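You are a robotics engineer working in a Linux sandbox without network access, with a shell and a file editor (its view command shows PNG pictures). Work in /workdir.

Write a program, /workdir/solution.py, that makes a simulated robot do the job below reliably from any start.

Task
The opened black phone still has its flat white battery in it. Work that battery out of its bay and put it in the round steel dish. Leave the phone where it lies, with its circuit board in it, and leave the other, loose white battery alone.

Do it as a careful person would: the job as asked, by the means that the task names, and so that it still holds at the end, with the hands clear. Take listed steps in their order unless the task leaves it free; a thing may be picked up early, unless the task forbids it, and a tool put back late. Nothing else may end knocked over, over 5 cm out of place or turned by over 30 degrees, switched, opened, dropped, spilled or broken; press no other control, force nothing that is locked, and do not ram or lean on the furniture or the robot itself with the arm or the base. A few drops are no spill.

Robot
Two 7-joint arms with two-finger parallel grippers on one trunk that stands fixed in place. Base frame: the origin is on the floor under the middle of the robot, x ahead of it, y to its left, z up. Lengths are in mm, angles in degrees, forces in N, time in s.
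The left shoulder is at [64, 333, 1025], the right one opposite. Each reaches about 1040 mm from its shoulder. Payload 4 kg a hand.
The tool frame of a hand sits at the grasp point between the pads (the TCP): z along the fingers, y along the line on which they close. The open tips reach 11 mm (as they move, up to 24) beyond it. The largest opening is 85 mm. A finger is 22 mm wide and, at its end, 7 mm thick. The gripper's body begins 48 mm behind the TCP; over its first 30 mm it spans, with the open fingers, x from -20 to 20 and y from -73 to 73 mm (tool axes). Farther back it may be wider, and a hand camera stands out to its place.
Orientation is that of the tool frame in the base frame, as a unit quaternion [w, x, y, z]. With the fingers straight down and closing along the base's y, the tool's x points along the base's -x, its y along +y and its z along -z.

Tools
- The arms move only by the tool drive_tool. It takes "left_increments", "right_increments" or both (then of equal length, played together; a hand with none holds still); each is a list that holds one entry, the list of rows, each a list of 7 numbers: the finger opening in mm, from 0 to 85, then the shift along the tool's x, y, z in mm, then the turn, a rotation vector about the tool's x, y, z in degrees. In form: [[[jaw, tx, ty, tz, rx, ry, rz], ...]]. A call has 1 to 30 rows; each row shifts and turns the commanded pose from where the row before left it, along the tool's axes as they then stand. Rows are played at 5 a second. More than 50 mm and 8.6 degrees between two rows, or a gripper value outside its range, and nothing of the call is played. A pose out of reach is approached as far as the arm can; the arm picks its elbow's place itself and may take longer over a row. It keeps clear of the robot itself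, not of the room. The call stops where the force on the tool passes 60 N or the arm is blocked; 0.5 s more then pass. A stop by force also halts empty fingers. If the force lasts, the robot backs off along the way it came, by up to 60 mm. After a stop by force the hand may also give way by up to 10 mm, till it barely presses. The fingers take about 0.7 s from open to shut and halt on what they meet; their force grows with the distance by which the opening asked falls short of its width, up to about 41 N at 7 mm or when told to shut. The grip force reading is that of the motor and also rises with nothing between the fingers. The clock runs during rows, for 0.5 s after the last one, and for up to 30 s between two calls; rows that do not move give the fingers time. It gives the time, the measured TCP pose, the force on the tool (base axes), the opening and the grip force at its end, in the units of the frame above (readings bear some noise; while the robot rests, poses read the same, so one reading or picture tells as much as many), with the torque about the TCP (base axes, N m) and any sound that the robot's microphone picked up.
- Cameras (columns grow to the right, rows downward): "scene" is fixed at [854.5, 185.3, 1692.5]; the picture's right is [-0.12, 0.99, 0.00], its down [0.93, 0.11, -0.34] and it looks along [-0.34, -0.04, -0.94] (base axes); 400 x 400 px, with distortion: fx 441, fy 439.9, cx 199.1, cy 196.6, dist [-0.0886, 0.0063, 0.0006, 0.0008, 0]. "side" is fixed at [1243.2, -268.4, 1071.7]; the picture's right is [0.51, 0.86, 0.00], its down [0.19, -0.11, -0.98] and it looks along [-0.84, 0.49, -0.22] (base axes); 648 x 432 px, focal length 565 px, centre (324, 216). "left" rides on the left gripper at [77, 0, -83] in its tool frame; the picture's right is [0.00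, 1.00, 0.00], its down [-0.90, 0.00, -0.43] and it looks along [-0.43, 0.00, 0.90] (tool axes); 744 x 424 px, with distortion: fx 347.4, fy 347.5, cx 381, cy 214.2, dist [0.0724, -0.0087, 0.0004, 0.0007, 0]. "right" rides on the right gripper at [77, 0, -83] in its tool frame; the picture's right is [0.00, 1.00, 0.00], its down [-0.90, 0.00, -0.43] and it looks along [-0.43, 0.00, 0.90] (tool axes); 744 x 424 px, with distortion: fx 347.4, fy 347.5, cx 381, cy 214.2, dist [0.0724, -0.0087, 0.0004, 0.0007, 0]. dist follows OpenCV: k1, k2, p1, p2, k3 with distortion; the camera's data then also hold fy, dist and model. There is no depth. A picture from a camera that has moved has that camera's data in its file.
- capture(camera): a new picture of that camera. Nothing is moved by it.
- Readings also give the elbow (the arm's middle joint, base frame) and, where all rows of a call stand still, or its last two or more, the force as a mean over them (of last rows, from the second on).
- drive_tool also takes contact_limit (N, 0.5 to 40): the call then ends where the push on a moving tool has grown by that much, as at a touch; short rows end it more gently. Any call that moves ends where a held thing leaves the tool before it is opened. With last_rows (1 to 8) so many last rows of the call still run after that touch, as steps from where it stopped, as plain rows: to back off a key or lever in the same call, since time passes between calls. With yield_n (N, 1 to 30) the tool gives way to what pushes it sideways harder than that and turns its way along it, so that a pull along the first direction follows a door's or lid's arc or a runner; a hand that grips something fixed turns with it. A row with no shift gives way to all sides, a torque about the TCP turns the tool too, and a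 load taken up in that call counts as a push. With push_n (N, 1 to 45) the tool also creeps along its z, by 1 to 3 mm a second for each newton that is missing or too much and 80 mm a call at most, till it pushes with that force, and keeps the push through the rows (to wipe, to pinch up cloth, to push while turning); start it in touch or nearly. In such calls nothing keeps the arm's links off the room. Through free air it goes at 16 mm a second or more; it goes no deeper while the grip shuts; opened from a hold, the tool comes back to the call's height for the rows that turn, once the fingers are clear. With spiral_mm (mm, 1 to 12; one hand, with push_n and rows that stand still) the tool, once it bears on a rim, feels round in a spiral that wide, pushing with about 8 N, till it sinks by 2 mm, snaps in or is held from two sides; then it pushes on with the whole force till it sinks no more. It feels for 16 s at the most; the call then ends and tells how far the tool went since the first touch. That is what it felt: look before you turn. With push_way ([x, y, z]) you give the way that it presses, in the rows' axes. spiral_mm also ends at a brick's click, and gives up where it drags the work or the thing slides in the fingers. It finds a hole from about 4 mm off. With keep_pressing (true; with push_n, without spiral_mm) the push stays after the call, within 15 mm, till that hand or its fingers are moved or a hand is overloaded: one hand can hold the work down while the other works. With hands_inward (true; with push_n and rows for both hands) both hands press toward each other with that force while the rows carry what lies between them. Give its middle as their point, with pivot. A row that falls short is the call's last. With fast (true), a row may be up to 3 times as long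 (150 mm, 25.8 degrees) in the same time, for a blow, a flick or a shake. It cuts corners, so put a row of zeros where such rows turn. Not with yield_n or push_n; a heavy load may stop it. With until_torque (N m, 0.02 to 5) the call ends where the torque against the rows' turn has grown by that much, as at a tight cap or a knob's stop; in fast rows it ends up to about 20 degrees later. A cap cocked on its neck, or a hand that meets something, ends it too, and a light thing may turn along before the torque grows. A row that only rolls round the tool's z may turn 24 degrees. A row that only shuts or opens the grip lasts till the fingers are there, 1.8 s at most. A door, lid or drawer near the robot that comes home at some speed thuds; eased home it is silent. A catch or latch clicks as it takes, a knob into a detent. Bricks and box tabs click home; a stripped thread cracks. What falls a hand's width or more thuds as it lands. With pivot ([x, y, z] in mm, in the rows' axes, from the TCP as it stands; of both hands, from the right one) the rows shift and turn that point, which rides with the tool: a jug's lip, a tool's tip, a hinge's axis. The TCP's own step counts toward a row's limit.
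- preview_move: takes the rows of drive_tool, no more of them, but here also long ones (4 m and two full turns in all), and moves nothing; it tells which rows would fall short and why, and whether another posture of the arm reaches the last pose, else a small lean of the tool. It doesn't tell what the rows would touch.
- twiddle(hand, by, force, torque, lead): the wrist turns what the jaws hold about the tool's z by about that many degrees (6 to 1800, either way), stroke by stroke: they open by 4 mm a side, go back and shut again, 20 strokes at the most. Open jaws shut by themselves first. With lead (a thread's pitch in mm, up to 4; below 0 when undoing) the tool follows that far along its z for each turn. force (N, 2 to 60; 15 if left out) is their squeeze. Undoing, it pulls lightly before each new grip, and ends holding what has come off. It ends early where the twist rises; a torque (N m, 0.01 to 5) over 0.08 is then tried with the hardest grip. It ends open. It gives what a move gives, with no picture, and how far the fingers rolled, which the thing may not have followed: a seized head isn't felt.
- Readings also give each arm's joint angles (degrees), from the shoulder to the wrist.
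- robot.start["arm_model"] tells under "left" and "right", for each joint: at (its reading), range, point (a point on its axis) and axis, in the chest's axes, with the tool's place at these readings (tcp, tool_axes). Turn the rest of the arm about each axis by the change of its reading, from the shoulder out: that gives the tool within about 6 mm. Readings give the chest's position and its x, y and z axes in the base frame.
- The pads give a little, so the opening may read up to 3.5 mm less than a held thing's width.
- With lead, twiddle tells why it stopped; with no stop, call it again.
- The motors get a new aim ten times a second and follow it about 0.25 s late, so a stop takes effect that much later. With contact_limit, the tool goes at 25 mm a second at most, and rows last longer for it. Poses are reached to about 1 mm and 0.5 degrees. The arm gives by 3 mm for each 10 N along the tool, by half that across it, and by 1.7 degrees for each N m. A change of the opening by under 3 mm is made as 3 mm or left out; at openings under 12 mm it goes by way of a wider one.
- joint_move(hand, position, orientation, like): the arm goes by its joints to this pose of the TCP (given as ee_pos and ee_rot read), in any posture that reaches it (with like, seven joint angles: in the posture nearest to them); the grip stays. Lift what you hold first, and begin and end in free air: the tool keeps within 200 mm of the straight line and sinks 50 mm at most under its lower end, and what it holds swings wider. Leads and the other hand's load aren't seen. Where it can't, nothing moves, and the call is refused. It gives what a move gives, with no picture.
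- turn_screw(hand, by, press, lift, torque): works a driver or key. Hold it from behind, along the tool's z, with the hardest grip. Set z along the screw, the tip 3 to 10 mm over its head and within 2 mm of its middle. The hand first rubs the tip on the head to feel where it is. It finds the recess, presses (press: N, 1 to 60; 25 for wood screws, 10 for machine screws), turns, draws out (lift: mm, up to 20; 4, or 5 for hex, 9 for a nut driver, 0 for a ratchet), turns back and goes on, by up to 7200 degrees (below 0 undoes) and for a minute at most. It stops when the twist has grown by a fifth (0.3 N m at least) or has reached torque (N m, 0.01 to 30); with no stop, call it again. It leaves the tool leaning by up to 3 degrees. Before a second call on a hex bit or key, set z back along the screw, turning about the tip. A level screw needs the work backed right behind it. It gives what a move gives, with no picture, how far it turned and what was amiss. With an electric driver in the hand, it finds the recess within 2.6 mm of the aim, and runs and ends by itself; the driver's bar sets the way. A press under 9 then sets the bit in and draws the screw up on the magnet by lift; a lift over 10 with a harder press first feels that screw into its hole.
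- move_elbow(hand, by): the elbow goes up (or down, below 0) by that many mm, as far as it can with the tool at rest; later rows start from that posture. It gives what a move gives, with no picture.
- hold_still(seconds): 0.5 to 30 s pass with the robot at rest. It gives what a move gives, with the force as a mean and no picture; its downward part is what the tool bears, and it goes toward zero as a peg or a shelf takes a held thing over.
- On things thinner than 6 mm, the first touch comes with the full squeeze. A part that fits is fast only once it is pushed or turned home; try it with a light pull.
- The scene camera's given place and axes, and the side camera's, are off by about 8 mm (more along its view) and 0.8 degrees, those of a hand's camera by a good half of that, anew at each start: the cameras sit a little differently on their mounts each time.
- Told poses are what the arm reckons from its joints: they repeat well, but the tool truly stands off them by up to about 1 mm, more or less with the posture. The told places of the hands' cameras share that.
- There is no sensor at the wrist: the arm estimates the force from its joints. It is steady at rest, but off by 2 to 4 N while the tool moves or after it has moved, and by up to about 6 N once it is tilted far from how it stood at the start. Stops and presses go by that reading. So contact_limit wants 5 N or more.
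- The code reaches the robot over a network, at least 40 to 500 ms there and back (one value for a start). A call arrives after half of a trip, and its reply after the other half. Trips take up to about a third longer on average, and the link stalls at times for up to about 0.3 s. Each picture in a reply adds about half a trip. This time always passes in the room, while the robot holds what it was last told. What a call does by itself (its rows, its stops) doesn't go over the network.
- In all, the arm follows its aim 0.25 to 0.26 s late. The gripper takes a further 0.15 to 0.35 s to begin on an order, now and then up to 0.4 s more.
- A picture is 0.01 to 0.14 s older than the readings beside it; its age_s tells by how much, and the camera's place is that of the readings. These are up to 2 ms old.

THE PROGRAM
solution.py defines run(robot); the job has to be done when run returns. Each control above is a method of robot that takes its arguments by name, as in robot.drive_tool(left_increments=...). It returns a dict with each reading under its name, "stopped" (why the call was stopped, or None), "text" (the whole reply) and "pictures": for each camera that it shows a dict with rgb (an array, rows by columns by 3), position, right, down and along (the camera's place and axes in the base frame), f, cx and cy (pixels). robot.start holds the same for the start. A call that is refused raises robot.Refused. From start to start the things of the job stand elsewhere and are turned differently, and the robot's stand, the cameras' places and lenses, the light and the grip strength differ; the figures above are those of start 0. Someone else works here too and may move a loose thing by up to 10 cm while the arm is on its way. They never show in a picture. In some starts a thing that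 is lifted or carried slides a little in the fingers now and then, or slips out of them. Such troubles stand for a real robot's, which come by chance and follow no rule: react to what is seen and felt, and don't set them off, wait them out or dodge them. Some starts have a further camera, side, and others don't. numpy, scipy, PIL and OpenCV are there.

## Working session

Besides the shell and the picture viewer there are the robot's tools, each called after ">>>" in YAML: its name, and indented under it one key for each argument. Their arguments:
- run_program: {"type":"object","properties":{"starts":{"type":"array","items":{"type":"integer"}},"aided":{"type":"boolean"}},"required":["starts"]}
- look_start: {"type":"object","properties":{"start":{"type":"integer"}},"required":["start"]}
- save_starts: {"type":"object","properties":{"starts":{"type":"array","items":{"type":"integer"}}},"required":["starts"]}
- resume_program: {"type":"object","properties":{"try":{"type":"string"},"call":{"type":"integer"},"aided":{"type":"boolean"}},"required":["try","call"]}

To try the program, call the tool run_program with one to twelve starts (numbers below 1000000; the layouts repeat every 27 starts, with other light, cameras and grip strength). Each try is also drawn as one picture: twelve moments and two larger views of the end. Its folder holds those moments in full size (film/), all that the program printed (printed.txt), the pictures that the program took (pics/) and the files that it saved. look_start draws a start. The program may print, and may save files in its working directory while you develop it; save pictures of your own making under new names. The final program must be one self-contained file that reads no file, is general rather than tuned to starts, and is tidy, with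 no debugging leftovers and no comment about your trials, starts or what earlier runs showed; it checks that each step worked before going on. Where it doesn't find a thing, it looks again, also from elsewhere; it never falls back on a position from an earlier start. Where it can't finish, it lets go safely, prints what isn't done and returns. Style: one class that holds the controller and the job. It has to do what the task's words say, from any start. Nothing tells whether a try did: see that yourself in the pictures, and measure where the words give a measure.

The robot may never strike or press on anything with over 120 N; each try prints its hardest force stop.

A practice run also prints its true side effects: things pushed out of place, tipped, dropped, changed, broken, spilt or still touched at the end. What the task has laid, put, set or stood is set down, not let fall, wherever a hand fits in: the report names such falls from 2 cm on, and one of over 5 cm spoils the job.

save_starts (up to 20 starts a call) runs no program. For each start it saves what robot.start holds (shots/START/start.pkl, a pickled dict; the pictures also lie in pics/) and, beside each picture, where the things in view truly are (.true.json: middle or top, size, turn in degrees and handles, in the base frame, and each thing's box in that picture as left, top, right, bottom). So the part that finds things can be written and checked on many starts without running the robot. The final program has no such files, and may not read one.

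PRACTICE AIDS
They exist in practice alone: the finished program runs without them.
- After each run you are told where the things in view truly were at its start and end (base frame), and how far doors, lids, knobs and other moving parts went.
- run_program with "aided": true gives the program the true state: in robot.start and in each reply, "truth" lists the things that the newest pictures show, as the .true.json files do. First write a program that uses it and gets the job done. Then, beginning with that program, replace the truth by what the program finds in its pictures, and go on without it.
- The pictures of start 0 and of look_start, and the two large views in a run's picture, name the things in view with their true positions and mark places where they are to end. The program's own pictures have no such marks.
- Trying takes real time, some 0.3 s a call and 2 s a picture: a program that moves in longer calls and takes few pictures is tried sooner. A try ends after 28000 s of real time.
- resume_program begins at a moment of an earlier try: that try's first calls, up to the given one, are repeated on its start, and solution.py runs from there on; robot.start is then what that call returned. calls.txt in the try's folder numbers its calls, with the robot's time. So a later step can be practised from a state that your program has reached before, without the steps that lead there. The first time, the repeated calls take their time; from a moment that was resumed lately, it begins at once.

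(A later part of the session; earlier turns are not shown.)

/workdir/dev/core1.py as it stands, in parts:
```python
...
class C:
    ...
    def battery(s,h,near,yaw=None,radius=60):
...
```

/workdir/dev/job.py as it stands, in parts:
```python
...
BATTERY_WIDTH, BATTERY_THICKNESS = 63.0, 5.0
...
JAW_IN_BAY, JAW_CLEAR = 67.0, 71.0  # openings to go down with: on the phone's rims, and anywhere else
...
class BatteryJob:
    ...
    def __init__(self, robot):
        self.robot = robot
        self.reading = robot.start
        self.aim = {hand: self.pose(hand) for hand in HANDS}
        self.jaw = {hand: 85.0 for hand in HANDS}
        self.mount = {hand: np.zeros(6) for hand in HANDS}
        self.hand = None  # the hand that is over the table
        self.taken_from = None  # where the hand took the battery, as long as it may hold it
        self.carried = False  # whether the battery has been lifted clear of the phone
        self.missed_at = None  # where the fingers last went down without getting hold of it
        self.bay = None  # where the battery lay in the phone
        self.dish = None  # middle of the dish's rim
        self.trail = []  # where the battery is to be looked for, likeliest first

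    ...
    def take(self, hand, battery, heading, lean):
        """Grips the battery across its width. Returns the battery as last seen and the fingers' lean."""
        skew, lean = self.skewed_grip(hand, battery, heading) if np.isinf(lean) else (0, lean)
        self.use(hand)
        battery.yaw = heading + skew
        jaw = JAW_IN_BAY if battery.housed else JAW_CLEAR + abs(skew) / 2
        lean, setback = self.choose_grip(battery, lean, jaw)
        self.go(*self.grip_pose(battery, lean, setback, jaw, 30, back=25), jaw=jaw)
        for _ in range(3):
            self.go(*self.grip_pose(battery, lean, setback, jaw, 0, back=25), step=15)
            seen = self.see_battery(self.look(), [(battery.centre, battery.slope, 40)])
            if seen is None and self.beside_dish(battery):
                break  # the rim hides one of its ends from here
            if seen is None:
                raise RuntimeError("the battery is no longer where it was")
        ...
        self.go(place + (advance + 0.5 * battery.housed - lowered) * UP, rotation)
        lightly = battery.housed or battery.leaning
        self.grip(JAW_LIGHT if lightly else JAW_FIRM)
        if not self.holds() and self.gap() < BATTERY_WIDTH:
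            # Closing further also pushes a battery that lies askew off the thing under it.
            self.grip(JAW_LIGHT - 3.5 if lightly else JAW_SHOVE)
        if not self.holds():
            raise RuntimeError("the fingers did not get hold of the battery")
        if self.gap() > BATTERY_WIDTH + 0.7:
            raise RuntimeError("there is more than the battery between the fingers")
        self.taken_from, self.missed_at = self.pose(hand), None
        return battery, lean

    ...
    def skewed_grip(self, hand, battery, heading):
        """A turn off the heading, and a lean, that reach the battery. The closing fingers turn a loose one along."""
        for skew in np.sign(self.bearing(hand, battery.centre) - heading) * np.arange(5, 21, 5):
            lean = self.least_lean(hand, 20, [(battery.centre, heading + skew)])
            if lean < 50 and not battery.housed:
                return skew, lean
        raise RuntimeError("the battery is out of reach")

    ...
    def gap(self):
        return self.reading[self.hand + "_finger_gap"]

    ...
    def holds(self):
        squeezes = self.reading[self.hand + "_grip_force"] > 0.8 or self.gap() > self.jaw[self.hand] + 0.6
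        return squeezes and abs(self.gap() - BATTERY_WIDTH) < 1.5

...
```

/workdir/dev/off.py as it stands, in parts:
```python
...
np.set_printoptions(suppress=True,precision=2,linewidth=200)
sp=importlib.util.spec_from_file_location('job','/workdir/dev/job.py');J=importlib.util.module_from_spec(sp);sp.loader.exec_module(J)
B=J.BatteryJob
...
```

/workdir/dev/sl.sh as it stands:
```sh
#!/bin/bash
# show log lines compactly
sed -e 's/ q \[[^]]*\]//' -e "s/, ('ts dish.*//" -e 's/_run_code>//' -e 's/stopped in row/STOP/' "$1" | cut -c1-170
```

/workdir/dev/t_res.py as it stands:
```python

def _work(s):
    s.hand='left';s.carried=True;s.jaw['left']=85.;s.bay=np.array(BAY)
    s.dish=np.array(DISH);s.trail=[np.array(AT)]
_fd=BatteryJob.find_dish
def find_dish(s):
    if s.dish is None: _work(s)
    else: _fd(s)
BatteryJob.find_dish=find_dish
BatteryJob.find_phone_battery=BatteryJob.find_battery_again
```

```bash
cd /workdir; ls runs/046*; dev/sl.sh runs/046*/log.txt | head -60 | cut -c1-220
```

```text
calls.txt
film
film.png
log.txt
pics
printed.txt
solution.py
1 find_battery_again>look_at l t 199.7 [761.2, 201.6, 881.1] F [1.6, -1.8, 0.0] gap 85.2 0.1  
2 find_battery_again>look_at>look cap left [('battery', [793.0, 196.0, 791.0], -108.0, 19)
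      fit_rim [801.9 220.9 803.1] 0.9200000166893005
      see_battery (array([793.4, 195.2, 795.2]), array([72.1, 19.9, -0.1]), False)
      choose_grip (20, 0)
3 lay_flat>take l t 205.6 [790.5, 189.8, 865.8] F [1.0, -1.5, -2.0] gap 76.3 0.0  
4 lay_flat>take l t 207.0 [790.9, 189.3, 835.7] F [0.9, -1.8, -2.9] gap 76.3 0.0  
5 lay_flat>take>look cap left [('battery', [793.0, 196.0, 791.0], -108.0, 19)
      see_battery (array([792.6, 194.7, 794.7]), array([72.2, 20.3,  0.1]), False)
6 lay_flat>take l t 210.1 [794.4, 196.7, 815.7] F [1.6, 1.4, -1.1] gap 76.0 0.1  
7 lay_flat>take>feel_down l t 212.0 [794.0, 196.5, 804.2] F [0.1, -1.0, 0.2] gap 76.0 0.1  
8 lay_flat>take l t 213.2 [793.9, 196.6, 808.1] F [1.0, -1.7, 1.1] gap 76.3 0.0  
9 lay_flat>take>grip l t 219.3 [793.9, 196.6, 808.0] F [1.2, -1.7, 1.2] gap 65.2 5.5  
PRINT Trying again: the fingers did not get hold of the battery.
10 let_go>release>grip l t 220.9 [793.9, 196.6, 808.0] F [1.2, -2.0, 1.3] gap 73.6 0.1  
11 let_go>release l t 222.3 [790.0, 188.0, 833.8] F [-0.1, -1.4, -1.9] gap 73.6 0.1  
12 find_battery_again>look_at l t 225.4 [761.0, 201.3, 907.6] F [2.3, -0.6, -1.8] gap 85.2 0.1  
13 find_battery_again>look_at>look cap left [('battery', [793.0, 197.0, 791.0], -108.0, 19)
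      fit_rim [801.4 221.  803. ] 0.9300000071525574
      see_battery (array([792.9, 195.6, 795.3]), array([72. , 20.5, -0.3]), False)
14 _run_module_as_main>lies_in_dish l t 229.1 [761.2, 202.0, 907.4] F [2.5, -1.0, -2.0] gap 85.2 0.1  
15 lies_in_dish>look cap left [('battery', [793.0, 197.0, 791.0], -108.0, 19)
      see_battery (array([793.2, 195.4, 795.1]), array([71.9, 20.3, -0.3]), False)
      fit_rim [801.7 220.8 803.1] 0.9200000166893005
      choose_grip (20, 0)
16 lay_flat>take l t 234.1 [789.8, 190.3, 866.0] F [-1.2, -1.4, -0.3] gap 76.3 0.1  
17 lay_flat>take l t 235.5 [790.2, 190.6, 835.9] F [0.5, -0.2, -1.1] gap 76.3 0.1  
18 lay_flat>take>look cap left [('battery', [793.0, 197.0, 791.0], -108.0, 19)
      see_battery (array([792.6, 195. , 794.7]), array([72.2, 20.3, -0.1]), False)
19 lay_flat>take l t 238.6 [793.4, 197.5, 816.4] F [0.6, 0.6, -0.6] gap 76.3 0.0  
20 lay_flat>take>feel_down l t 240.4 [794.2, 197.4, 804.6] F [3.2, -0.9, -0.6] gap 76.3 0.1  
21 lay_flat>take l t 241.7 [793.8, 197.6, 808.6] F [3.7, -1.4, -1.7] gap 76.3 0.0  
22 lay_flat>take>grip l t 247.8 [793.8, 197.5, 808.5] F [3.9, -1.3, -1.5] gap 65.2 4.7  
PRINT Trying again: the fingers did not get hold of the battery.
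23 let_go>release>grip l t 249.2 [793.8, 197.5, 808.5] F [3.8, -1.2, -2.0] gap 73.6 0.2  
24 let_go>release l t 250.6 [790.2, 189.9, 834.3] F [0.0, 0.2, -2.6] gap 73.6 0.1  
25 find_battery_again>look_at l t 253.6 [760.3, 201.1, 907.0] F [2.8, -1.1, -0.6] gap 85.2 0.2  
26 find_battery_again>look_at>look cap left [('battery', [793.0, 197.0, 791.0], -108.0, 19)
      fit_rim [801.9 220.7 803. ] 0.9300000071525574
      see_battery (array([793.2, 195.7, 795.1]), array([71.7, 20.1, -0.1]), False)
27 _run_module_as_main>lies_in_dish l t 257.3 [761.4, 202.0, 906.9] F [2.9, -1.2, -1.3] gap 85.2 0.0  
28 lies_in_dish>look cap left [('battery', [793.0, 197.0, 791.0], -108.0, 19)
      see_battery (array([793. , 195.6, 794.9]), array([71.7, 20. ,  0. ]), False)
      fit_rim [801.7 220.6 802.8] 0.9200000166893005
      choose_grip (20, 0)
29 lay_flat>take l t 262.4 [790.3, 189.7, 866.3] F [1.5, -0.3, -3.0] gap 76.3 0.1  
30 lay_flat>take l t 263.9 [790.1, 190.8, 835.7] F [1.9, -1.3, -1.0] gap 76.3 0.1  
31 lay_flat>take>look cap left [('battery', [793.0, 197.0, 791.0], -108.0, 19)
      see_battery (array([792.4, 196.2, 794.2]), array([71.9, 20.1,  0.2]), False)
32 lay_flat>take l t 267.1 [793.8, 199.0, 815.3] F [0.8, -2.0, -0.2] gap 76.3 0.0  
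33 lay_flat>take>feel_down l t 268.9 [794.2, 199.0, 803.6] F [2.5, -0.7, -2.3] gap 76.3 0.0  
34 lay_flat>take l t 270.2 [794.0, 199.0, 807.7] F [1.8, 0.4, -2.5] gap 76.3 0.1  
35 lay_flat>take>grip l t 276.2 [794.0, 199.0, 807.3] F [1.5, 0.4, -2.6] gap 65.5 5.8  
PRINT Trying again: the fingers did not get hold of the battery.
36 let_go>release>grip l t 277.8 [794.1, 198.9, 807.4] F [1.8, 0.6, -2.5] gap 74.0 0.1  
37 let_go>release l t 279.2 [789.5, 190.2, 834.3] F [0.9, 0.0, -2.9] gap 74.0 0.0  
38 find_battery_again>look_at l t 282.2 [759.8, 201.6, 906.7] F [1.9, -1.4, -2.5] gap 84.8 0.0  
39 find_battery_again>look_at>look cap left [('battery', [793.0, 197.0, 791.0], -108.0, 19)
      fit_rim [801.2 220.7 803. ] 0.9399999976158142
      see_battery (array([792.2, 196. , 795. ]), array([71.7, 20.2, -0.3]), False)
```

```bash
cd /workdir; cp dev/job.py dev/job_v046.py; python - <<'E'
s=open('dev/job.py').read()
def rep(a,b):
    global s
    assert s.count(a)==1,a
    s=s.replace(a,b)
rep("""        self.carried = False  # whether""","""        self.width = BATTERY_WIDTH  # of the battery between the pads, at most; it is wider in a skewed grip
        self.carried = False  # whether""")
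rep("""        battery.yaw = heading + skew
        jaw = JAW_IN_BAY if battery.housed else JAW_CLEAR + abs(skew) / 2
""","""        battery.yaw, self.width = heading + skew, BATTERY_WIDTH + abs(skew) / 2
        jaw = JAW_IN_BAY if battery.housed else JAW_CLEAR + abs(skew) / 2
""")
rep("if self.gap() > BATTERY_WIDTH + 0.7:","if self.gap() > self.width + 0.7:")
rep("return squeezes and abs(self.gap() - BATTERY_WIDTH) < 1.5","return squeezes and BATTERY_WIDTH - 1.5 < self.gap() < self.width + 1.5")
rep('''"""A turn off the heading, and a lean, that reach the battery. The closing fingers turn a loose one along."""''','''"""The least turn off the heading, and the lean, with which the fingers reach a loose battery."""''')
open('dev/job.py','w').write(s)
E
cat dev/job.py dev/wrap.py dev/t_res.py > solution.py; echo "BAY,DISH,AT=[773.,-123,769],[801.,221,802],[793.,196,769]" >> solution.py
```

```text
(no output)
```

>>> resume_program:
  try: "045_start65"
  call: 100
  aided: true

```text
start 65: the program ran to its end; ended at 239 s after 21 calls; force stops 0; side effects: none; picture: runs/047_start65/film.png
truly, at the start (base frame, mm): phone battery middle [773.0, -123.0, 767.0], turned -92.0 degrees; steel parts dish middle [801.0, 221.0, 781.0], turned -57.0 degrees; sprung arm of the tweezers middle [756.0, -254.0, 767.0], turned to 4.2 degrees (shut 4.0, open 0.0); steel tweezers middle [757.0, -252.0, 763.0], turned 52.0 degrees; opened phone middle [773.0, -110.0, 765.0], turned -92.0 degrees; pry tool middle [826.0, -247.0, 763.0], turned -126.0 degrees; main board middle [775.0, -55.0, 766.0], turned -92.0 degrees
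truly, at the end (base frame, mm): phone battery middle [803.0, 230.0, 776.0], turned -111.0 degrees; steel parts dish middle [801.0, 222.0, 781.0], turned -57.0 degrees; steel tweezers middle [757.0, -252.0, 763.0], turned 52.0 degrees; sprung arm of the tweezers middle [756.0, -254.0, 767.0], turned to 4.2 degrees (shut 4.0, open 0.0)
truly, parts that move: sprung arm of the tweezers turns from 4 (shut) to 0 (open) degrees: 4.2 at the start, 4.2 to 4.2 on the way, 4.2 at the end
The battery lies in the dish.
```

```bash
cd /workdir; dev/sl.sh runs/047*/log.txt | head -60 | cut -c1-220
```

```text
1 find_battery_again>look_at l t 199.7 [761.2, 201.6, 881.1] F [1.6, -1.8, 0.0] gap 85.2 0.1  
2 find_battery_again>look_at>look cap left [('battery', [793.0, 196.0, 791.0], -108.0, 19)
      fit_rim [801.9 220.9 803.1] 0.9200000166893005
      see_battery (array([793.4, 195.2, 795.2]), array([72.2, 19.9, -0. ]), False)
      choose_grip (20, 0)
3 lay_flat>take l t 205.5 [790.7, 189.6, 865.2] F [1.1, -0.5, -2.3] gap 76.3 0.0  
4 lay_flat>take l t 207.0 [790.7, 189.9, 836.1] F [0.6, -2.1, -2.3] gap 76.3 0.0  
5 lay_flat>take>look cap left [('battery', [793.0, 196.0, 791.0], -108.0, 19)
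      see_battery (array([792.6, 194.8, 794.7]), array([72.3, 20.1,  0.2]), False)
6 lay_flat>take l t 210.1 [794.1, 197.1, 815.8] F [1.3, 0.8, -2.1] gap 76.3 0.1  
7 lay_flat>take>feel_down l t 212.0 [794.1, 196.9, 804.3] F [-0.1, -1.1, -0.2] gap 76.0 0.1  
8 lay_flat>take l t 213.2 [793.8, 196.9, 807.8] F [0.7, -1.9, -0.2] gap 76.3 0.0  
9 lay_flat>take>grip l t 214.9 [793.9, 196.8, 807.9] F [0.6, -1.8, -0.1] gap 65.2 5.7  
10 lay_flat>bear l t 216.5 [794.6, 196.9, 819.9] F [1.1, -0.7, -2.5] gap 65.2 5.2  
11 lay_flat>bear l t 218.5 [805.8, 232.7, 819.4] F [2.0, 0.0, -1.0] gap 65.2 5.1  
12 lay_flat>feel_down l t 221.6 [805.6, 232.0, 795.8] F [0.7, -1.7, -0.9] gap 64.8 4.7 STOP 11 (left hand): the force on the tool changed by as muc 
13 lay_flat>feel_down l t 223.2 [806.0, 232.5, 795.6] F [0.1, -1.8, -0.2] gap 64.8 4.7 STOP 4 (left hand): the force on the tool changed by as much 
14 lay_flat>release>grip l t 224.8 [806.0, 232.5, 795.7] F [-0.1, -0.9, -1.2] gap 73.2 0.0  
15 lay_flat>release l t 226.5 [798.9, 220.6, 834.0] F [1.3, 0.0, 0.5] gap 73.2 0.1  
16 find_battery_again>look_at l t 229.3 [772.7, 236.3, 881.4] F [3.1, -0.7, -1.9] gap 85.2 0.1  
17 find_battery_again>look_at>look cap left [('battery', [803.0, 230.0, 776.0], -111.0, 0)
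      fit_rim [801.7 222.2 802.8] 0.949999988079071
      see_battery (array([803.1, 228.2, 778.6]), array([69.6, -0.2,  0.1]), False)
18 _run_module_as_main>lies_in_dish l t 233.1 [770.5, 233.3, 890.6] F [1.0, -2.3, 1.5] gap 85.2 0.1  
19 lies_in_dish>look cap left [('battery', [803.0, 230.0, 776.0], -111.0, 0)
      see_battery (array([802.9, 227.8, 778.7]), array([69.4, -0.6,  0.2]), False)
      fit_rim [801.5 222.  802.9] 0.9900000095367432
PRINT The battery lies in the dish.
20 let_go>release>grip l t 236.0 [770.4, 233.2, 890.4] F [1.2, -2.3, 1.4] gap 85.2 0.1  
21 _run_module_as_main>rest l t 239.1 [449.0, 271.9, 1058.6] F [0.5, -0.8, -0.3] gap 85.2 0.1  
      RESYNC [-1.   1.9 -1.4] 0.6
```

View /workdir/runs/047_start65/film.png

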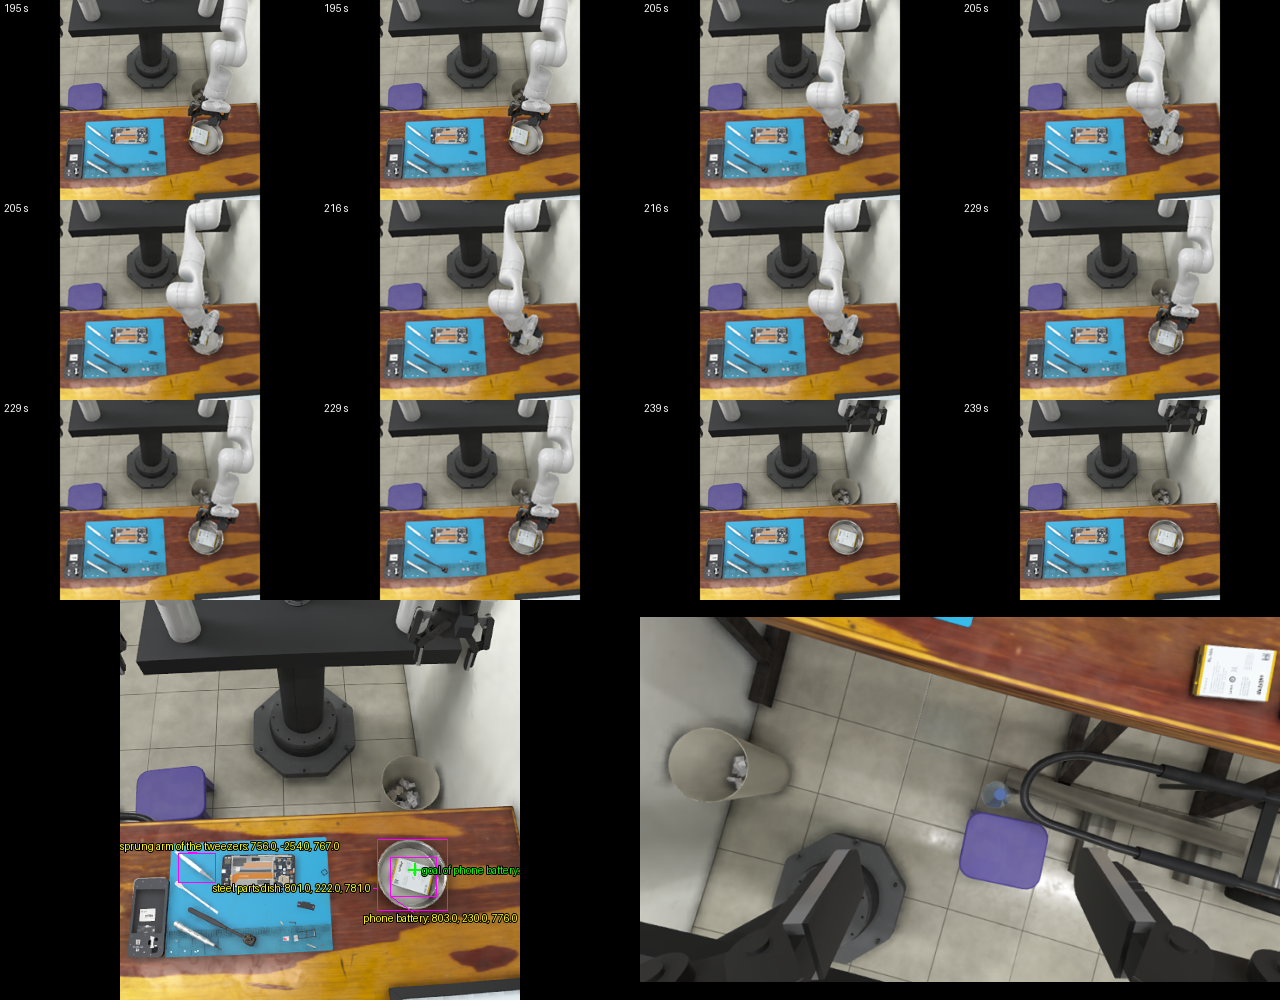

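```bash
cd /workdir; cp dev/job.py solution.py; awk 'length>120' solution.py | wc -l; python -m pyflakes solution.py 2>&1 | head; python -c "import ast;ast.parse(open('solution.py').read())"
```

```text
0
python3.13: No module named pyflakes
```

>>> run_program:
  starts: [1000,1001,1002,1003,1004,1005,1006,1007,1008,1009,1010,1011]
  aided: false

```text
start 1000: the program ran to its end; ended at 107 s after 56 calls; force stops 0; side effects: none; picture: runs/048_start1000/film.png
truly, at the start (base frame, mm): phone battery middle [723.0, 59.0, 767.0], turned -92.0 degrees; steel parts dish middle [710.0, 423.0, 781.0], turned 104.0 degrees; swollen battery middle [675.0, -649.0, 764.0], turned -82.0 degrees; glued back cover middle [675.0, -800.0, 768.0], turned -86.0 degrees; camera gasket middle [732.0, 218.0, 763.0], turned -58.0 degrees; customer phone middle [675.0, -800.0, 764.0], turned -86.0 degrees
truly, at the end (base frame, mm): phone battery middle [709.0, 422.0, 776.0], turned 93.0 degrees; steel parts dish middle [710.0, 423.0, 781.0], turned 104.0 degrees; camera gasket middle [732.0, 218.0, 763.0], turned -58.0 degrees; main board middle [725.0, 127.0, 766.0], turned -92.0 degrees
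truly, parts that move: sprung arm of the tweezers turns from 4 (shut) to 0 (open) degrees: 4.2 at the start, 4.2 to 4.2 on the way, 4.2 at the end; screwdriver swivel cap turns from 0 (shut) to 360 (open) degrees: -0 at the start, -0 to -0 on the way, -0 at the end
Trying again: the battery slipped out.
The battery lies in the dish.

start 1001: the program ran to its end; ended at 90 s after 43 calls; force stops 0; side effects: none; picture: runs/048_start1001/film.png
truly, at the start (base frame, mm): phone battery middle [673.0, 146.0, 767.0], turned -92.0 degrees; steel parts dish middle [749.0, 417.0, 781.0], turned 2.0 degrees; camera gasket middle [682.0, 305.0, 763.0], turned -58.0 degrees; main board middle [675.0, 214.0, 766.0], turned -92.0 degrees; steel tweezers middle [658.0, 17.0, 763.0], turned 52.0 degrees; sprung arm of the tweezers middle [656.0, 15.0, 767.0], turned to 4.2 degrees (shut 4.0, open 0.0); speaker cover middle [753.0, 262.0, 763.0], turned -104.0 degrees; opened phone middle [673.0, 159.0, 765.0], turned -92.0 degrees; pry tool middle [726.0, 22.0, 763.0], turned -126.0 degrees; sim tray middle [813.0, 261.0, 765.0], turned -85.0 degrees
truly, at the end (base frame, mm): phone battery middle [749.0, 414.0, 776.0], turned 74.0 degrees; steel parts dish middle [749.0, 417.0, 781.0], turned 2.0 degrees; board screw middle [672.0, 217.0, 764.0], turned -92.0 degrees; main board middle [675.0, 215.0, 766.0], turned -92.0 degrees; opened phone middle [673.0, 159.0, 765.0], turned -92.0 degrees; swollen battery middle [625.0, -599.0, 764.0], turned -82.0 degrees; speaker cover middle [753.0, 262.0, 763.0], turned -104.0 degrees; repair mat middle [725.0, 137.0, 762.0], turned -90.0 degrees; sprung arm of the tweezers middle [656.0, 15.0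, 767.0], turned to 4.2 degrees (shut 4.0, open 0.0); steel tweezers middle [658.0, 17.0, 763.0], turned 52.0 degrees
truly, parts that move: sprung arm of the tweezers turns from 4 (shut) to 0 (open) degrees: 4.2 at the start, 4.2 to 4.2 on the way, 4.2 at the end; screwdriver swivel cap turns from 0 (shut) to 360 (open) degrees: -0 at the start, -0 to -0 on the way, -0 at the end
The battery lies in the dish.

start 1002: the program ran to its end; ended at 119 s after 67 calls; force stops 0; side effects: none; picture: runs/048_start1002/film.png
truly, at the start (base frame, mm): phone battery middle [673.0, -47.0, 767.0], turned -92.0 degrees; steel parts dish middle [777.0, 224.0, 781.0], turned -104.0 degrees; sprung arm of the tweezers middle [656.0, -178.0, 767.0], turned to 4.2 degrees (shut 4.0, open 0.0); steel tweezers middle [658.0, -176.0, 763.0], turned 52.0 degrees; camera gasket middle [682.0, 112.0, 763.0], turned -58.0 degrees; opened phone middle [673.0, -34.0, 765.0], turned -92.0 degrees; pry tool middle [726.0, -171.0, 763.0], turned -126.0 degrees; main board middle [675.0, 22.0, 766.0], turned -92.0 degrees
truly, at the end (base frame, mm): phone battery middle [777.0, 223.0, 776.0], turned 69.0 degrees; steel parts dish middle [777.0, 224.0, 781.0], turned -104.0 degrees; camera gasket middle [682.0, 112.0, 763.0], turned -58.0 degrees; steel tweezers middle [658.0, -176.0, 763.0], turned 52.0 degrees; sprung arm of the tweezers middle [656.0, -178.0, 767.0], turned to 4.2 degrees (shut 4.0, open 0.0); swollen battery middle [625.0, -649.0, 764.0], turned -82.0 degrees; back cover middle [761.0, -277.0, 761.0], turned -180.0 degrees; board screw middle [672.0, 24.0, 764.0], turned -92.0 degrees; inner frame middle [765.0, -274.0, 766.0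], turned 179.0 degrees; main board middle [675.0, 22.0, 766.0], turned -92.0 degrees
truly, parts that move: sprung arm of the tweezers turns from 4 (shut) to 0 (open) degrees: 4.2 at the start, 4.2 to 4.2 on the way, 4.2 at the end
Trying again: the battery slipped out.
Trying again: the battery slipped out.
The battery lies in the dish.

start 1003: the program ran to its end; ended at 97 s after 47 calls; force stops 0; side effects: none; picture: runs/048_start1003/film.png
truly, at the start (base frame, mm): phone battery middle [723.0, -154.0, 767.0], turned -92.0 degrees; steel parts dish middle [776.0, 115.0, 781.0], turned 118.0 degrees
truly, at the end (base frame, mm): phone battery middle [777.0, 116.0, 776.0], turned -127.0 degrees; steel parts dish middle [776.0, 115.0, 781.0], turned 118.0 degrees; steel tweezers middle [708.0, -283.0, 763.0], turned 52.0 degrees; sprung arm of the tweezers middle [706.0, -285.0, 767.0], turned to 4.2 degrees (shut 4.0, open 0.0); pry tool middle [776.0, -278.0, 763.0], turned -126.0 degrees
truly, parts that move: sprung arm of the tweezers turns from 4 (shut) to 0 (open) degrees: 4.2 at the start, 4.2 to 4.2 on the way, 4.2 at the end; screwdriver swivel cap turns from 0 (shut) to 360 (open) degrees: -0 at the start, -0 to -0 on the way, -0 at the end
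The battery lies in the dish.

start 1004: the program ran to its end; ended at 96 s after 48 calls; force stops 0; side effects: phone battery was let fall 3 cm into its place; picture: runs/048_start1004/film.png
truly, at the start (base frame, mm): phone battery middle [673.0, -110.0, 767.0], turned -92.0 degrees; steel parts dish middle [642.0, 233.0, 781.0], turned 36.0 degrees; sprung arm of the tweezers middle [656.0, -241.0, 767.0], turned to 4.2 degrees (shut 4.0, open 0.0); steel tweezers middle [657.0, -239.0, 763.0], turned 52.0 degrees; opened phone middle [673.0, -97.0, 765.0], turned -92.0 degrees; pry tool middle [726.0, -234.0, 763.0], turned -126.0 degrees; main board middle [675.0, -42.0, 766.0], turned -92.0 degrees; repair mat middle [725.0, -119.0, 762.0], turned -90.0 degrees; camera gasket middle [682.0, 49.0, 763.0], turned -58.0 degrees; screwdriver swivel cap middle [784.0, -269.0, 770.0], turned to -0.0 degrees (shut 0.0, open 360.0); cleaning brush middle [788.0, -177.0, 772.0], turned -118.0 degrees; back cover middle [761.0, -340.0, 761.0], turned -180.0 degrees; inner frame middle [765.0, -337.0, 766.0], turned 179.0 degrees; precision screwdriver middle [814.0, -217.0, 770.0], turned -120.0 degrees; speaker cover middle [753.0, 6.0, 763.0], turned -104.0 degrees; sim card middle [820.0, -39.0, 762.0], turned -88.0 degrees
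truly, at the end (base frame, mm): phone battery middle [635.0, 235.0, 776.0], turned -86.0 degrees; steel parts dish middle [642.0, 233.0, 781.0], turned 36.0 degrees; steel tweezers middle [657.0, -239.0, 763.0], turned 52.0 degrees; sprung arm of the tweezers middle [656.0, -241.0, 767.0], turned to 4.2 degrees (shut 4.0, open 0.0); pry tool middle [726.0, -234.0, 763.0], turned -126.0 degrees; back cover middle [761.0, -340.0, 761.0], turned -180.0 degrees; inner frame middle [765.0, -337.0, 766.0], turned 179.0 degrees; swollen battery middle [625.0, -649.0, 764.0], turned -82.0 degrees; camera gasket middle [682.0, 49.0, 763.0], turned -58.0 degrees
truly, parts that move: sprung arm of the tweezers turns from 4 (shut) to 0 (open) degrees: 4.2 at the start, 4.2 to 4.2 on the way, 4.2 at the end; screwdriver swivel cap turns from 0 (shut) to 360 (open) degrees: -0 at the start, -0 to -0 on the way, -0 at the end
Trying again: the battery slipped out over the dish.
The battery lies in the dish.

start 1005: the program ran to its end; ended at 117 s after 69 calls; force stops 0; side effects: none; picture: runs/048_start1005/film.png
truly, at the start (base frame, mm): phone battery middle [654.0, -16.0, 767.0], turned -92.0 degrees; steel parts dish middle [827.0, 264.0, 781.0], turned 45.0 degrees; sprung arm of the tweezers middle [637.0, -147.0, 767.0], turned to 4.2 degrees (shut 4.0, open 0.0); steel tweezers middle [639.0, -145.0, 763.0], turned 52.0 degrees; opened phone middle [654.0, -3.0, 765.0], turned -92.0 degrees; pry tool middle [707.0, -140.0, 763.0], turned -126.0 degrees; camera gasket middle [663.0, 143.0, 763.0], turned -58.0 degrees
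truly, at the end (base frame, mm): phone battery middle [832.0, 270.0, 776.0], turned 55.0 degrees; steel parts dish middle [827.0, 264.0, 781.0], turned 45.0 degrees; steel tweezers middle [639.0, -145.0, 763.0], turned 52.0 degrees; sprung arm of the tweezers middle [637.0, -147.0, 767.0], turned to 4.2 degrees (shut 4.0, open 0.0); main board middle [656.0, 52.0, 766.0], turned -92.0 degrees; back cover middle [742.0, -245.0, 761.0], turned -180.0 degrees; inner frame middle [746.0, -242.0, 766.0], turned 179.0 degrees; speaker cover middle [734.0, 100.0, 763.0], turned -104.0 degrees
truly, parts that move: sprung arm of the tweezers turns from 4 (shut) to 0 (open) degrees: 4.2 at the start, 4.2 to 4.2 on the way, 4.2 at the end
Trying again: the battery slipped out.
Trying again: the battery slipped out.
The battery lies in the dish.

start 1006: the program ran to its end; ended at 83 s after 43 calls; force stops 0; side effects: none; picture: runs/048_start1006/film.png
truly, at the start (base frame, mm): phone battery middle [723.0, 19.0, 767.0], turned -92.0 degrees; steel parts dish middle [766.0, 362.0, 781.0], turned 88.0 degrees; sprung arm of the tweezers middle [706.0, -112.0, 767.0], turned to 4.2 degrees (shut 4.0, open 0.0); steel tweezers middle [708.0, -110.0, 763.0], turned 52.0 degrees; opened phone middle [723.0, 32.0, 765.0], turned -92.0 degrees; pry tool middle [776.0, -105.0, 763.0], turned -126.0 degrees; main board middle [725.0, 87.0, 766.0], turned -92.0 degrees; repair mat middle [775.0, 10.0, 762.0], turned -90.0 degrees
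truly, at the end (base frame, mm): phone battery middle [766.0, 359.0, 776.0], turned 83.0 degrees; steel parts dish middle [766.0, 362.0, 781.0], turned 88.0 degrees; camera gasket middle [732.0, 178.0, 763.0], turned -58.0 degrees; main board middle [725.0, 87.0, 766.0], turned -92.0 degrees
truly, parts that move: sprung arm of the tweezers turns from 4 (shut) to 0 (open) degrees: 4.2 at the start, 4.2 to 4.2 on the way, 4.2 at the end
The battery lies in the dish.

start 1007: the program ran to its end; ended at 102 s after 47 calls; force stops 0; side effects: none; picture: runs/048_start1007/film.png
truly, at the start (base frame, mm): phone battery middle [723.0, -167.0, 767.0], turned -92.0 degrees; steel parts dish middle [737.0, 144.0, 781.0], turned 168.0 degrees; opened phone middle [723.0, -154.0, 765.0], turned -92.0 degrees; sprung arm of the tweezers middle [706.0, -298.0, 767.0], turned to 4.2 degrees (shut 4.0, open 0.0); steel tweezers middle [707.0, -296.0, 763.0], turned 52.0 degrees; main board middle [725.0, -99.0, 766.0], turned -92.0 degrees; repair mat middle [775.0, -176.0, 762.0], turned -90.0 degrees; pry tool middle [776.0, -291.0, 763.0], turned -126.0 degrees; camera gasket middle [732.0, -8.0, 763.0], turned -58.0 degrees; speaker cover middle [803.0, -51.0, 763.0], turned -104.0 degrees; cleaning brush middle [838.0, -234.0, 772.0], turned -118.0 degrees; fingerprint sensor middle [839.0, -82.0, 763.0], turned -94.0 degrees; screwdriver swivel cap middle [834.0, -326.0, 770.0], turned to -0.0 degrees (shut 0.0, open 360.0); precision screwdriver middle [864.0, -274.0, 770.0], turned -120.0 degrees
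truly, at the end (base frame, mm): phone battery middle [738.0, 146.0, 776.0], turned -120.0 degrees; steel parts dish middle [737.0, 144.0, 781.0], turned 168.0 degrees; steel tweezers middle [707.0, -296.0, 763.0], turned 52.0 degrees; sprung arm of the tweezers middle [706.0, -298.0, 767.0], turned to 4.2 degrees (shut 4.0, open 0.0); pry tool middle [776.0, -291.0, 763.0], turned -126.0 degrees
truly, parts that move: sprung arm of the tweezers turns from 4 (shut) to 0 (open) degrees: 4.2 at the start, 4.2 to 4.2 on the way, 4.2 at the end; screwdriver swivel cap turns from 0 (shut) to 360 (open) degrees: -0 at the start, -0 to -0 on the way, -0 at the end
The battery lies in the dish.

start 1008: the program ran to its end; ended at 107 s after 47 calls; force stops 0; side effects: none; picture: runs/048_start1008/film.png
truly, at the start (base frame, mm): phone battery middle [723.0, -132.0, 767.0], turned -92.0 degrees; steel parts dish middle [646.0, 257.0, 781.0], turned 91.0 degrees; opened phone middle [723.0, -119.0, 765.0], turned -92.0 degrees; sprung arm of the tweezers middle [706.0, -263.0, 767.0], turned to 4.2 degrees (shut 4.0, open 0.0); steel tweezers middle [707.0, -261.0, 763.0], turned 52.0 degrees; main board middle [725.0, -64.0, 766.0], turned -92.0 degrees; repair mat middle [775.0, -141.0, 762.0], turned -90.0 degrees; pry tool middle [776.0, -256.0, 763.0], turned -126.0 degrees; camera gasket middle [732.0, 27.0, 763.0], turned -58.0 degrees; speaker cover middle [803.0, -16.0, 763.0], turned -104.0 degrees; cleaning brush middle [838.0, -199.0, 772.0], turned -118.0 degrees; fingerprint sensor middle [839.0, -47.0, 763.0], turned -94.0 degrees; screwdriver swivel cap middle [834.0, -291.0, 770.0], turned to -0.0 degrees (shut 0.0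, open 360.0); precision screwdriver middle [864.0, -239.0, 770.0], turned -120.0 degrees; back cover middle [811.0, -361.0, 761.0], turned -180.0 degrees
truly, at the end (base frame, mm): phone battery middle [645.0, 259.0, 776.0], turned -79.0 degrees; steel parts dish middle [646.0, 257.0, 781.0], turned 91.0 degrees; steel tweezers middle [707.0, -261.0, 763.0], turned 52.0 degrees; sprung arm of the tweezers middle [706.0, -263.0, 767.0], turned to 4.2 degrees (shut 4.0, open 0.0); swollen battery middle [675.0, -599.0, 764.0], turned -82.0 degrees
truly, parts that move: sprung arm of the tweezers turns from 4 (shut) to 0 (open) degrees: 4.2 at the start, 4.2 to 4.2 on the way, 4.2 at the end; screwdriver swivel cap turns from 0 (shut) to 360 (open) degrees: -0 at the start, -0 to -0 on the way, -0 at the end
The battery lies in the dish.

start 1009: the program ran to its end; ended at 76 s after 43 calls; force stops 0; side effects: none; picture: runs/048_start1009/film.png
truly, at the start (base frame, mm): phone battery middle [673.0, 102.0, 767.0], turned -92.0 degrees; steel parts dish middle [687.0, 401.0, 781.0], turned -130.0 degrees; camera gasket middle [682.0, 261.0, 763.0], turned -58.0 degrees; swollen battery middle [625.0, -649.0, 764.0], turned -82.0 degrees; main board middle [675.0, 170.0, 766.0], turned -92.0 degrees; speaker cover middle [753.0, 218.0, 763.0], turned -104.0 degrees; opened phone middle [673.0, 115.0, 765.0], turned -92.0 degrees; glued back cover middle [625.0, -800.0, 768.0], turned -86.0 degrees; customer phone middle [625.0, -800.0, 764.0], turned -86.0 degrees; sim tray middle [813.0, 217.0, 765.0], turned -85.0 degrees
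truly, at the end (base frame, mm): phone battery middle [688.0, 399.0, 776.0], turned 87.0 degrees; steel parts dish middle [687.0, 401.0, 781.0], turned -130.0 degrees; camera gasket middle [682.0, 261.0, 763.0], turned -58.0 degrees; board screw middle [672.0, 173.0, 764.0], turned -92.0 degrees; main board middle [675.0, 170.0, 766.0], turned -92.0 degrees; opened phone middle [673.0, 115.0, 765.0], turned -92.0 degrees; speaker cover middle [753.0, 218.0, 763.0], turned -104.0 degrees; swollen battery middle [625.0, -649.0, 764.0], turned -82.0 degrees; repair mat middle [725.0, 93.0, 762.0], turned -90.0 degrees
truly, parts that move: sprung arm of the tweezers turns from 4 (shut) to 0 (open) degrees: 4.2 at the start, 4.2 to 4.2 on the way, 4.2 at the end; screwdriver swivel cap turns from 0 (shut) to 360 (open) degrees: -0 at the start, -0 to -0 on the way, -0 at the end
The battery lies in the dish.

start 1010: the program ran to its end; ended at 130 s after 59 calls; force stops 0; side effects: none; picture: runs/048_start1010/film.png
truly, at the start (base frame, mm): phone battery middle [773.0, -123.0, 767.0], turned -92.0 degrees; steel parts dish middle [801.0, 221.0, 781.0], turned -57.0 degrees
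truly, at the end (base frame, mm): phone battery middle [803.0, 222.0, 776.0], turned -120.0 degrees; steel parts dish middle [801.0, 221.0, 781.0], turned -57.0 degrees; steel tweezers middle [757.0, -252.0, 763.0], turned 52.0 degrees; sprung arm of the tweezers middle [756.0, -254.0, 767.0], turned to 4.2 degrees (shut 4.0, open 0.0)
truly, parts that move: sprung arm of the tweezers turns from 4 (shut) to 0 (open) degrees: 4.2 at the start, 4.2 to 4.2 on the way, 4.2 at the end; screwdriver swivel cap turns from 0 (shut) to 360 (open) degrees: -0 at the start, -0 to -0 on the way, -0 at the end
Trying again: the battery slipped out.
The battery lies in the dish.

start 1011: the program ran to its end; ended at 83 s after 43 calls; force stops 0; side effects: none; picture: runs/048_start1011/film.png
truly, at the start (base frame, mm): phone battery middle [688.0, -16.0, 767.0], turned -92.0 degrees; steel parts dish middle [706.0, 305.0, 781.0], turned -79.0 degrees; sprung arm of the tweezers middle [671.0, -147.0, 767.0], turned to 4.2 degrees (shut 4.0, open 0.0); steel tweezers middle [673.0, -145.0, 763.0], turned 52.0 degrees; opened phone middle [688.0, -3.0, 765.0], turned -92.0 degrees; main board middle [690.0, 52.0, 766.0], turned -92.0 degrees; pry tool middle [741.0, -140.0, 763.0], turned -126.0 degrees; repair mat middle [740.0, -25.0, 762.0], turned -90.0 degrees; camera gasket middle [697.0, 143.0, 763.0], turned -58.0 degrees
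truly, at the end (base frame, mm): phone battery middle [706.0, 302.0, 776.0], turned 87.0 degrees; steel parts dish middle [706.0, 305.0, 781.0], turned -79.0 degrees; camera gasket middle [697.0, 143.0, 763.0], turned -58.0 degrees; steel tweezers middle [673.0, -145.0, 763.0], turned 52.0 degrees; sprung arm of the tweezers middle [671.0, -147.0, 767.0], turned to 4.2 degrees (shut 4.0, open 0.0); main board middle [690.0, 52.0, 766.0], turned -92.0 degrees
truly, parts that move: sprung arm of the tweezers turns from 4 (shut) to 0 (open) degrees: 4.2 at the start, 4.2 to 4.2 on the way, 4.2 at the end
The battery lies in the dish.
```

View /workdir/runs/048_start1004/film.png

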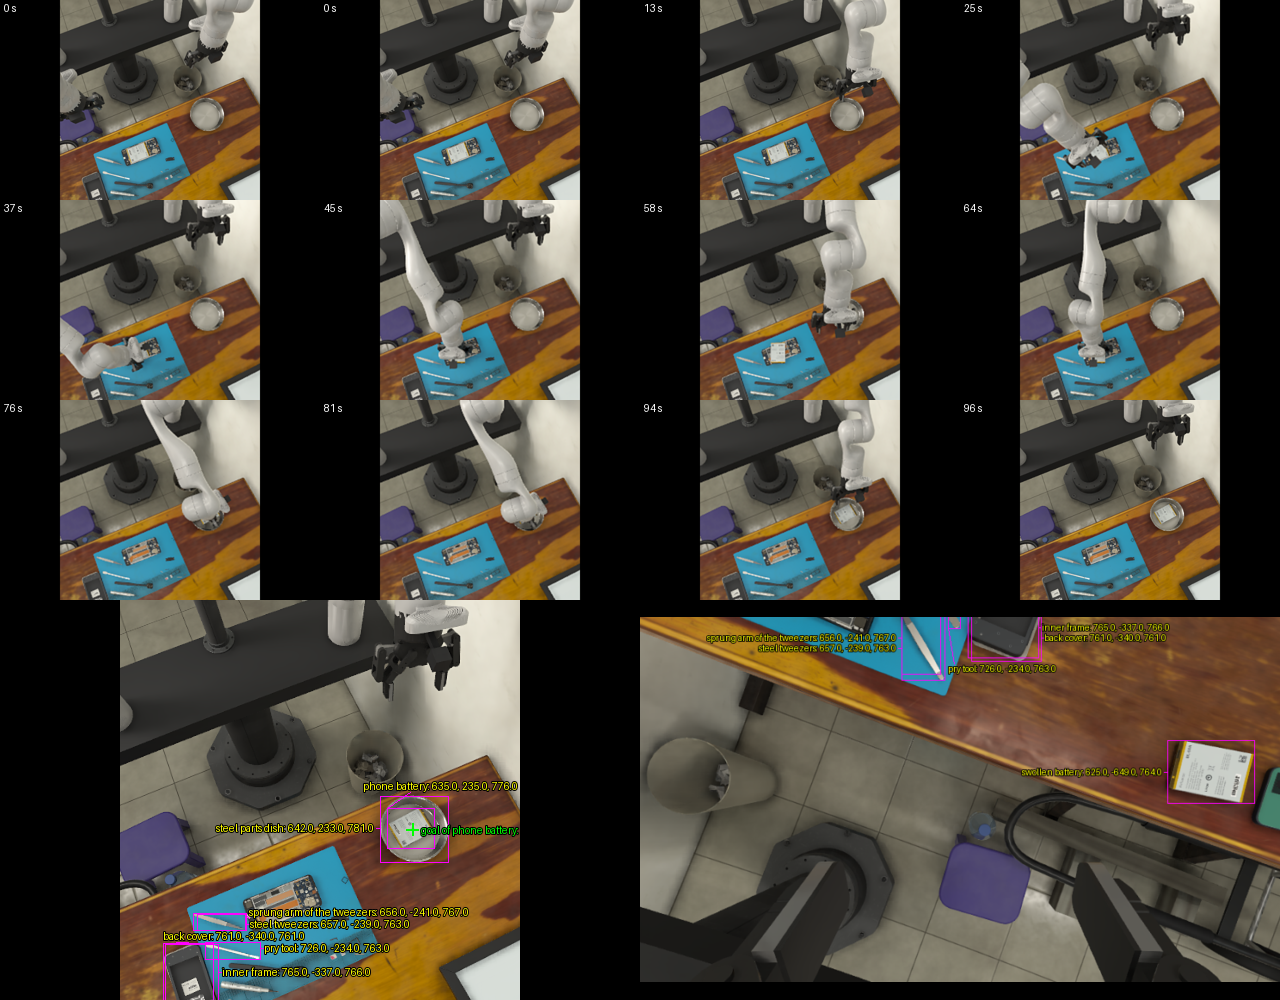

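View /workdir/runs/048_start1005/film.png

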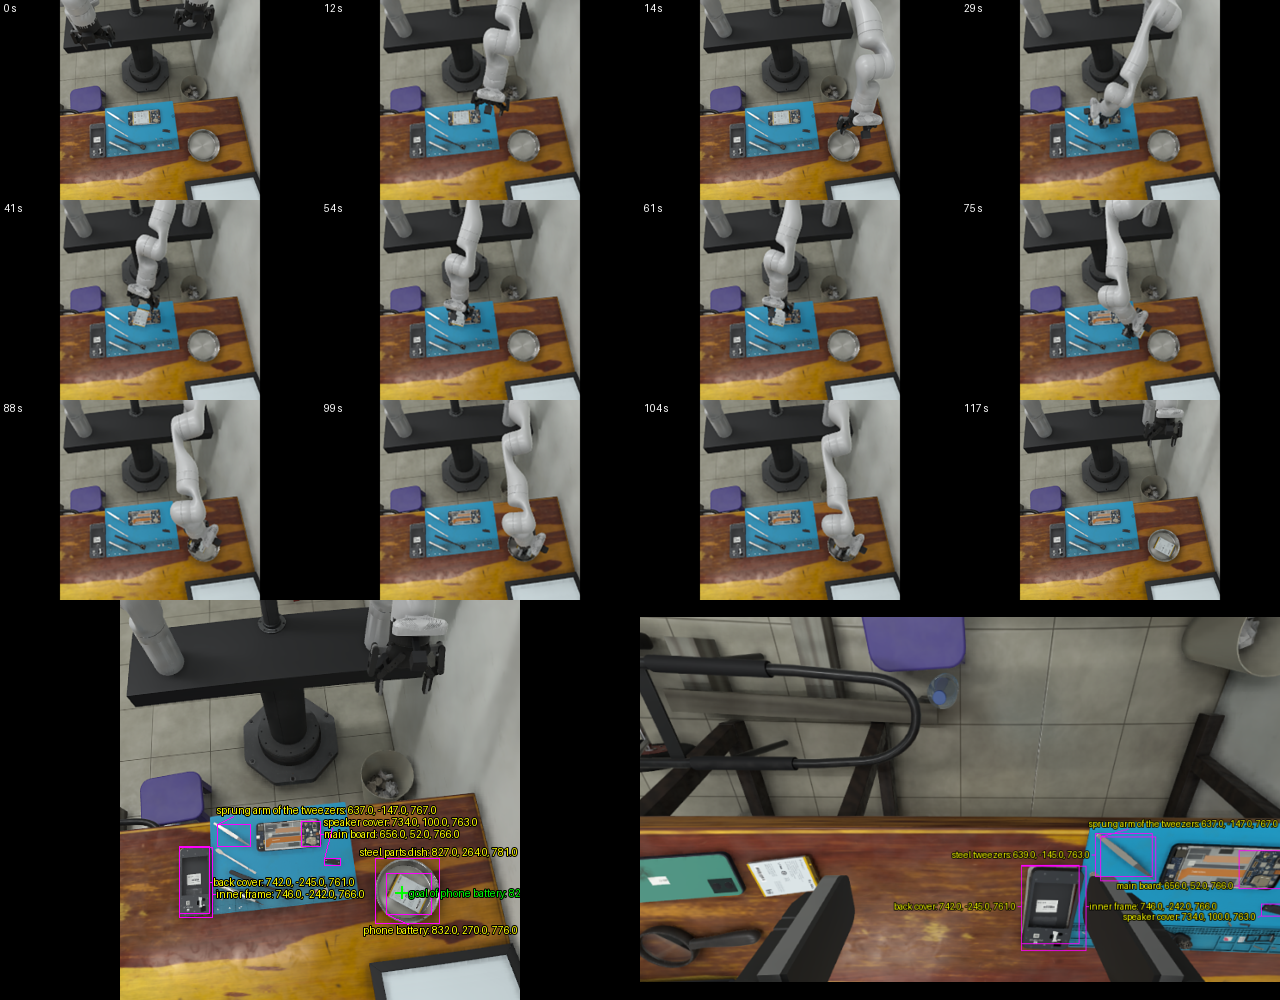

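```bash
cd /workdir; cat runs/048_start1004/calls.txt | tail -22 | cut -c1-200; echo; cat runs/048_start1005/calls.txt | tail -45 | cut -c1-160; grep -l "leant\|hardest press" runs/048*/*.txt
```

```text
27 60.5 s drive_tool
28 61.7 s drive_tool
29 61.8 s capture
30 64.2 s drive_tool
31 65.8 s drive_tool
32 66.8 s drive_tool
33 68.7 s drive_tool
34 70.3 s drive_tool
35 74.2 s drive_tool
36 76.2 s drive_tool
37 76.4 s capture
38 77.6 s drive_tool
39 78.9 s drive_tool
40 81.5 s drive_tool
41 82.9 s drive_tool
42 84.2 s drive_tool
43 87.8 s drive_tool
44 87.9 s capture
45 91.2 s drive_tool
46 91.3 s capture
47 93.7 s drive_tool
48 95.7 s drive_tool

25 45.7 s capture
26 48.3 s drive_tool
27 50.0 s drive_tool
28 51.0 s drive_tool
29 53.0 s drive_tool
30 54.5 s drive_tool
31 55.7 s drive_tool
32 56.8 s drive_tool
33 58.0 s drive_tool
34 58.1 s capture
35 61.5 s drive_tool
36 62.7 s drive_tool
37 62.9 s capture
38 65.5 s drive_tool
39 67.1 s drive_tool
40 68.1 s drive_tool
41 70.1 s drive_tool
42 71.8 s drive_tool
43 74.6 s drive_tool
44 76.4 s drive_tool
45 77.8 s drive_tool
46 78.9 s drive_tool
47 81.3 s drive_tool
48 81.4 s capture
49 84.0 s drive_tool
50 84.2 s capture
51 87.9 s drive_tool
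52 89.2 s drive_tool
53 89.3 s capture
54 91.7 s drive_tool
55 93.3 s drive_tool
56 94.4 s drive_tool
57 95.8 s drive_tool
58 97.3 s drive_tool
59 99.1 s drive_tool
60 101.8 s drive_tool
61 102.9 s drive_tool
62 104.4 s drive_tool
63 105.8 s drive_tool
64 108.3 s drive_tool
65 108.7 s capture
66 112.0 s drive_tool
67 112.2 s capture
68 114.5 s drive_tool
69 117.3 s drive_tool
```

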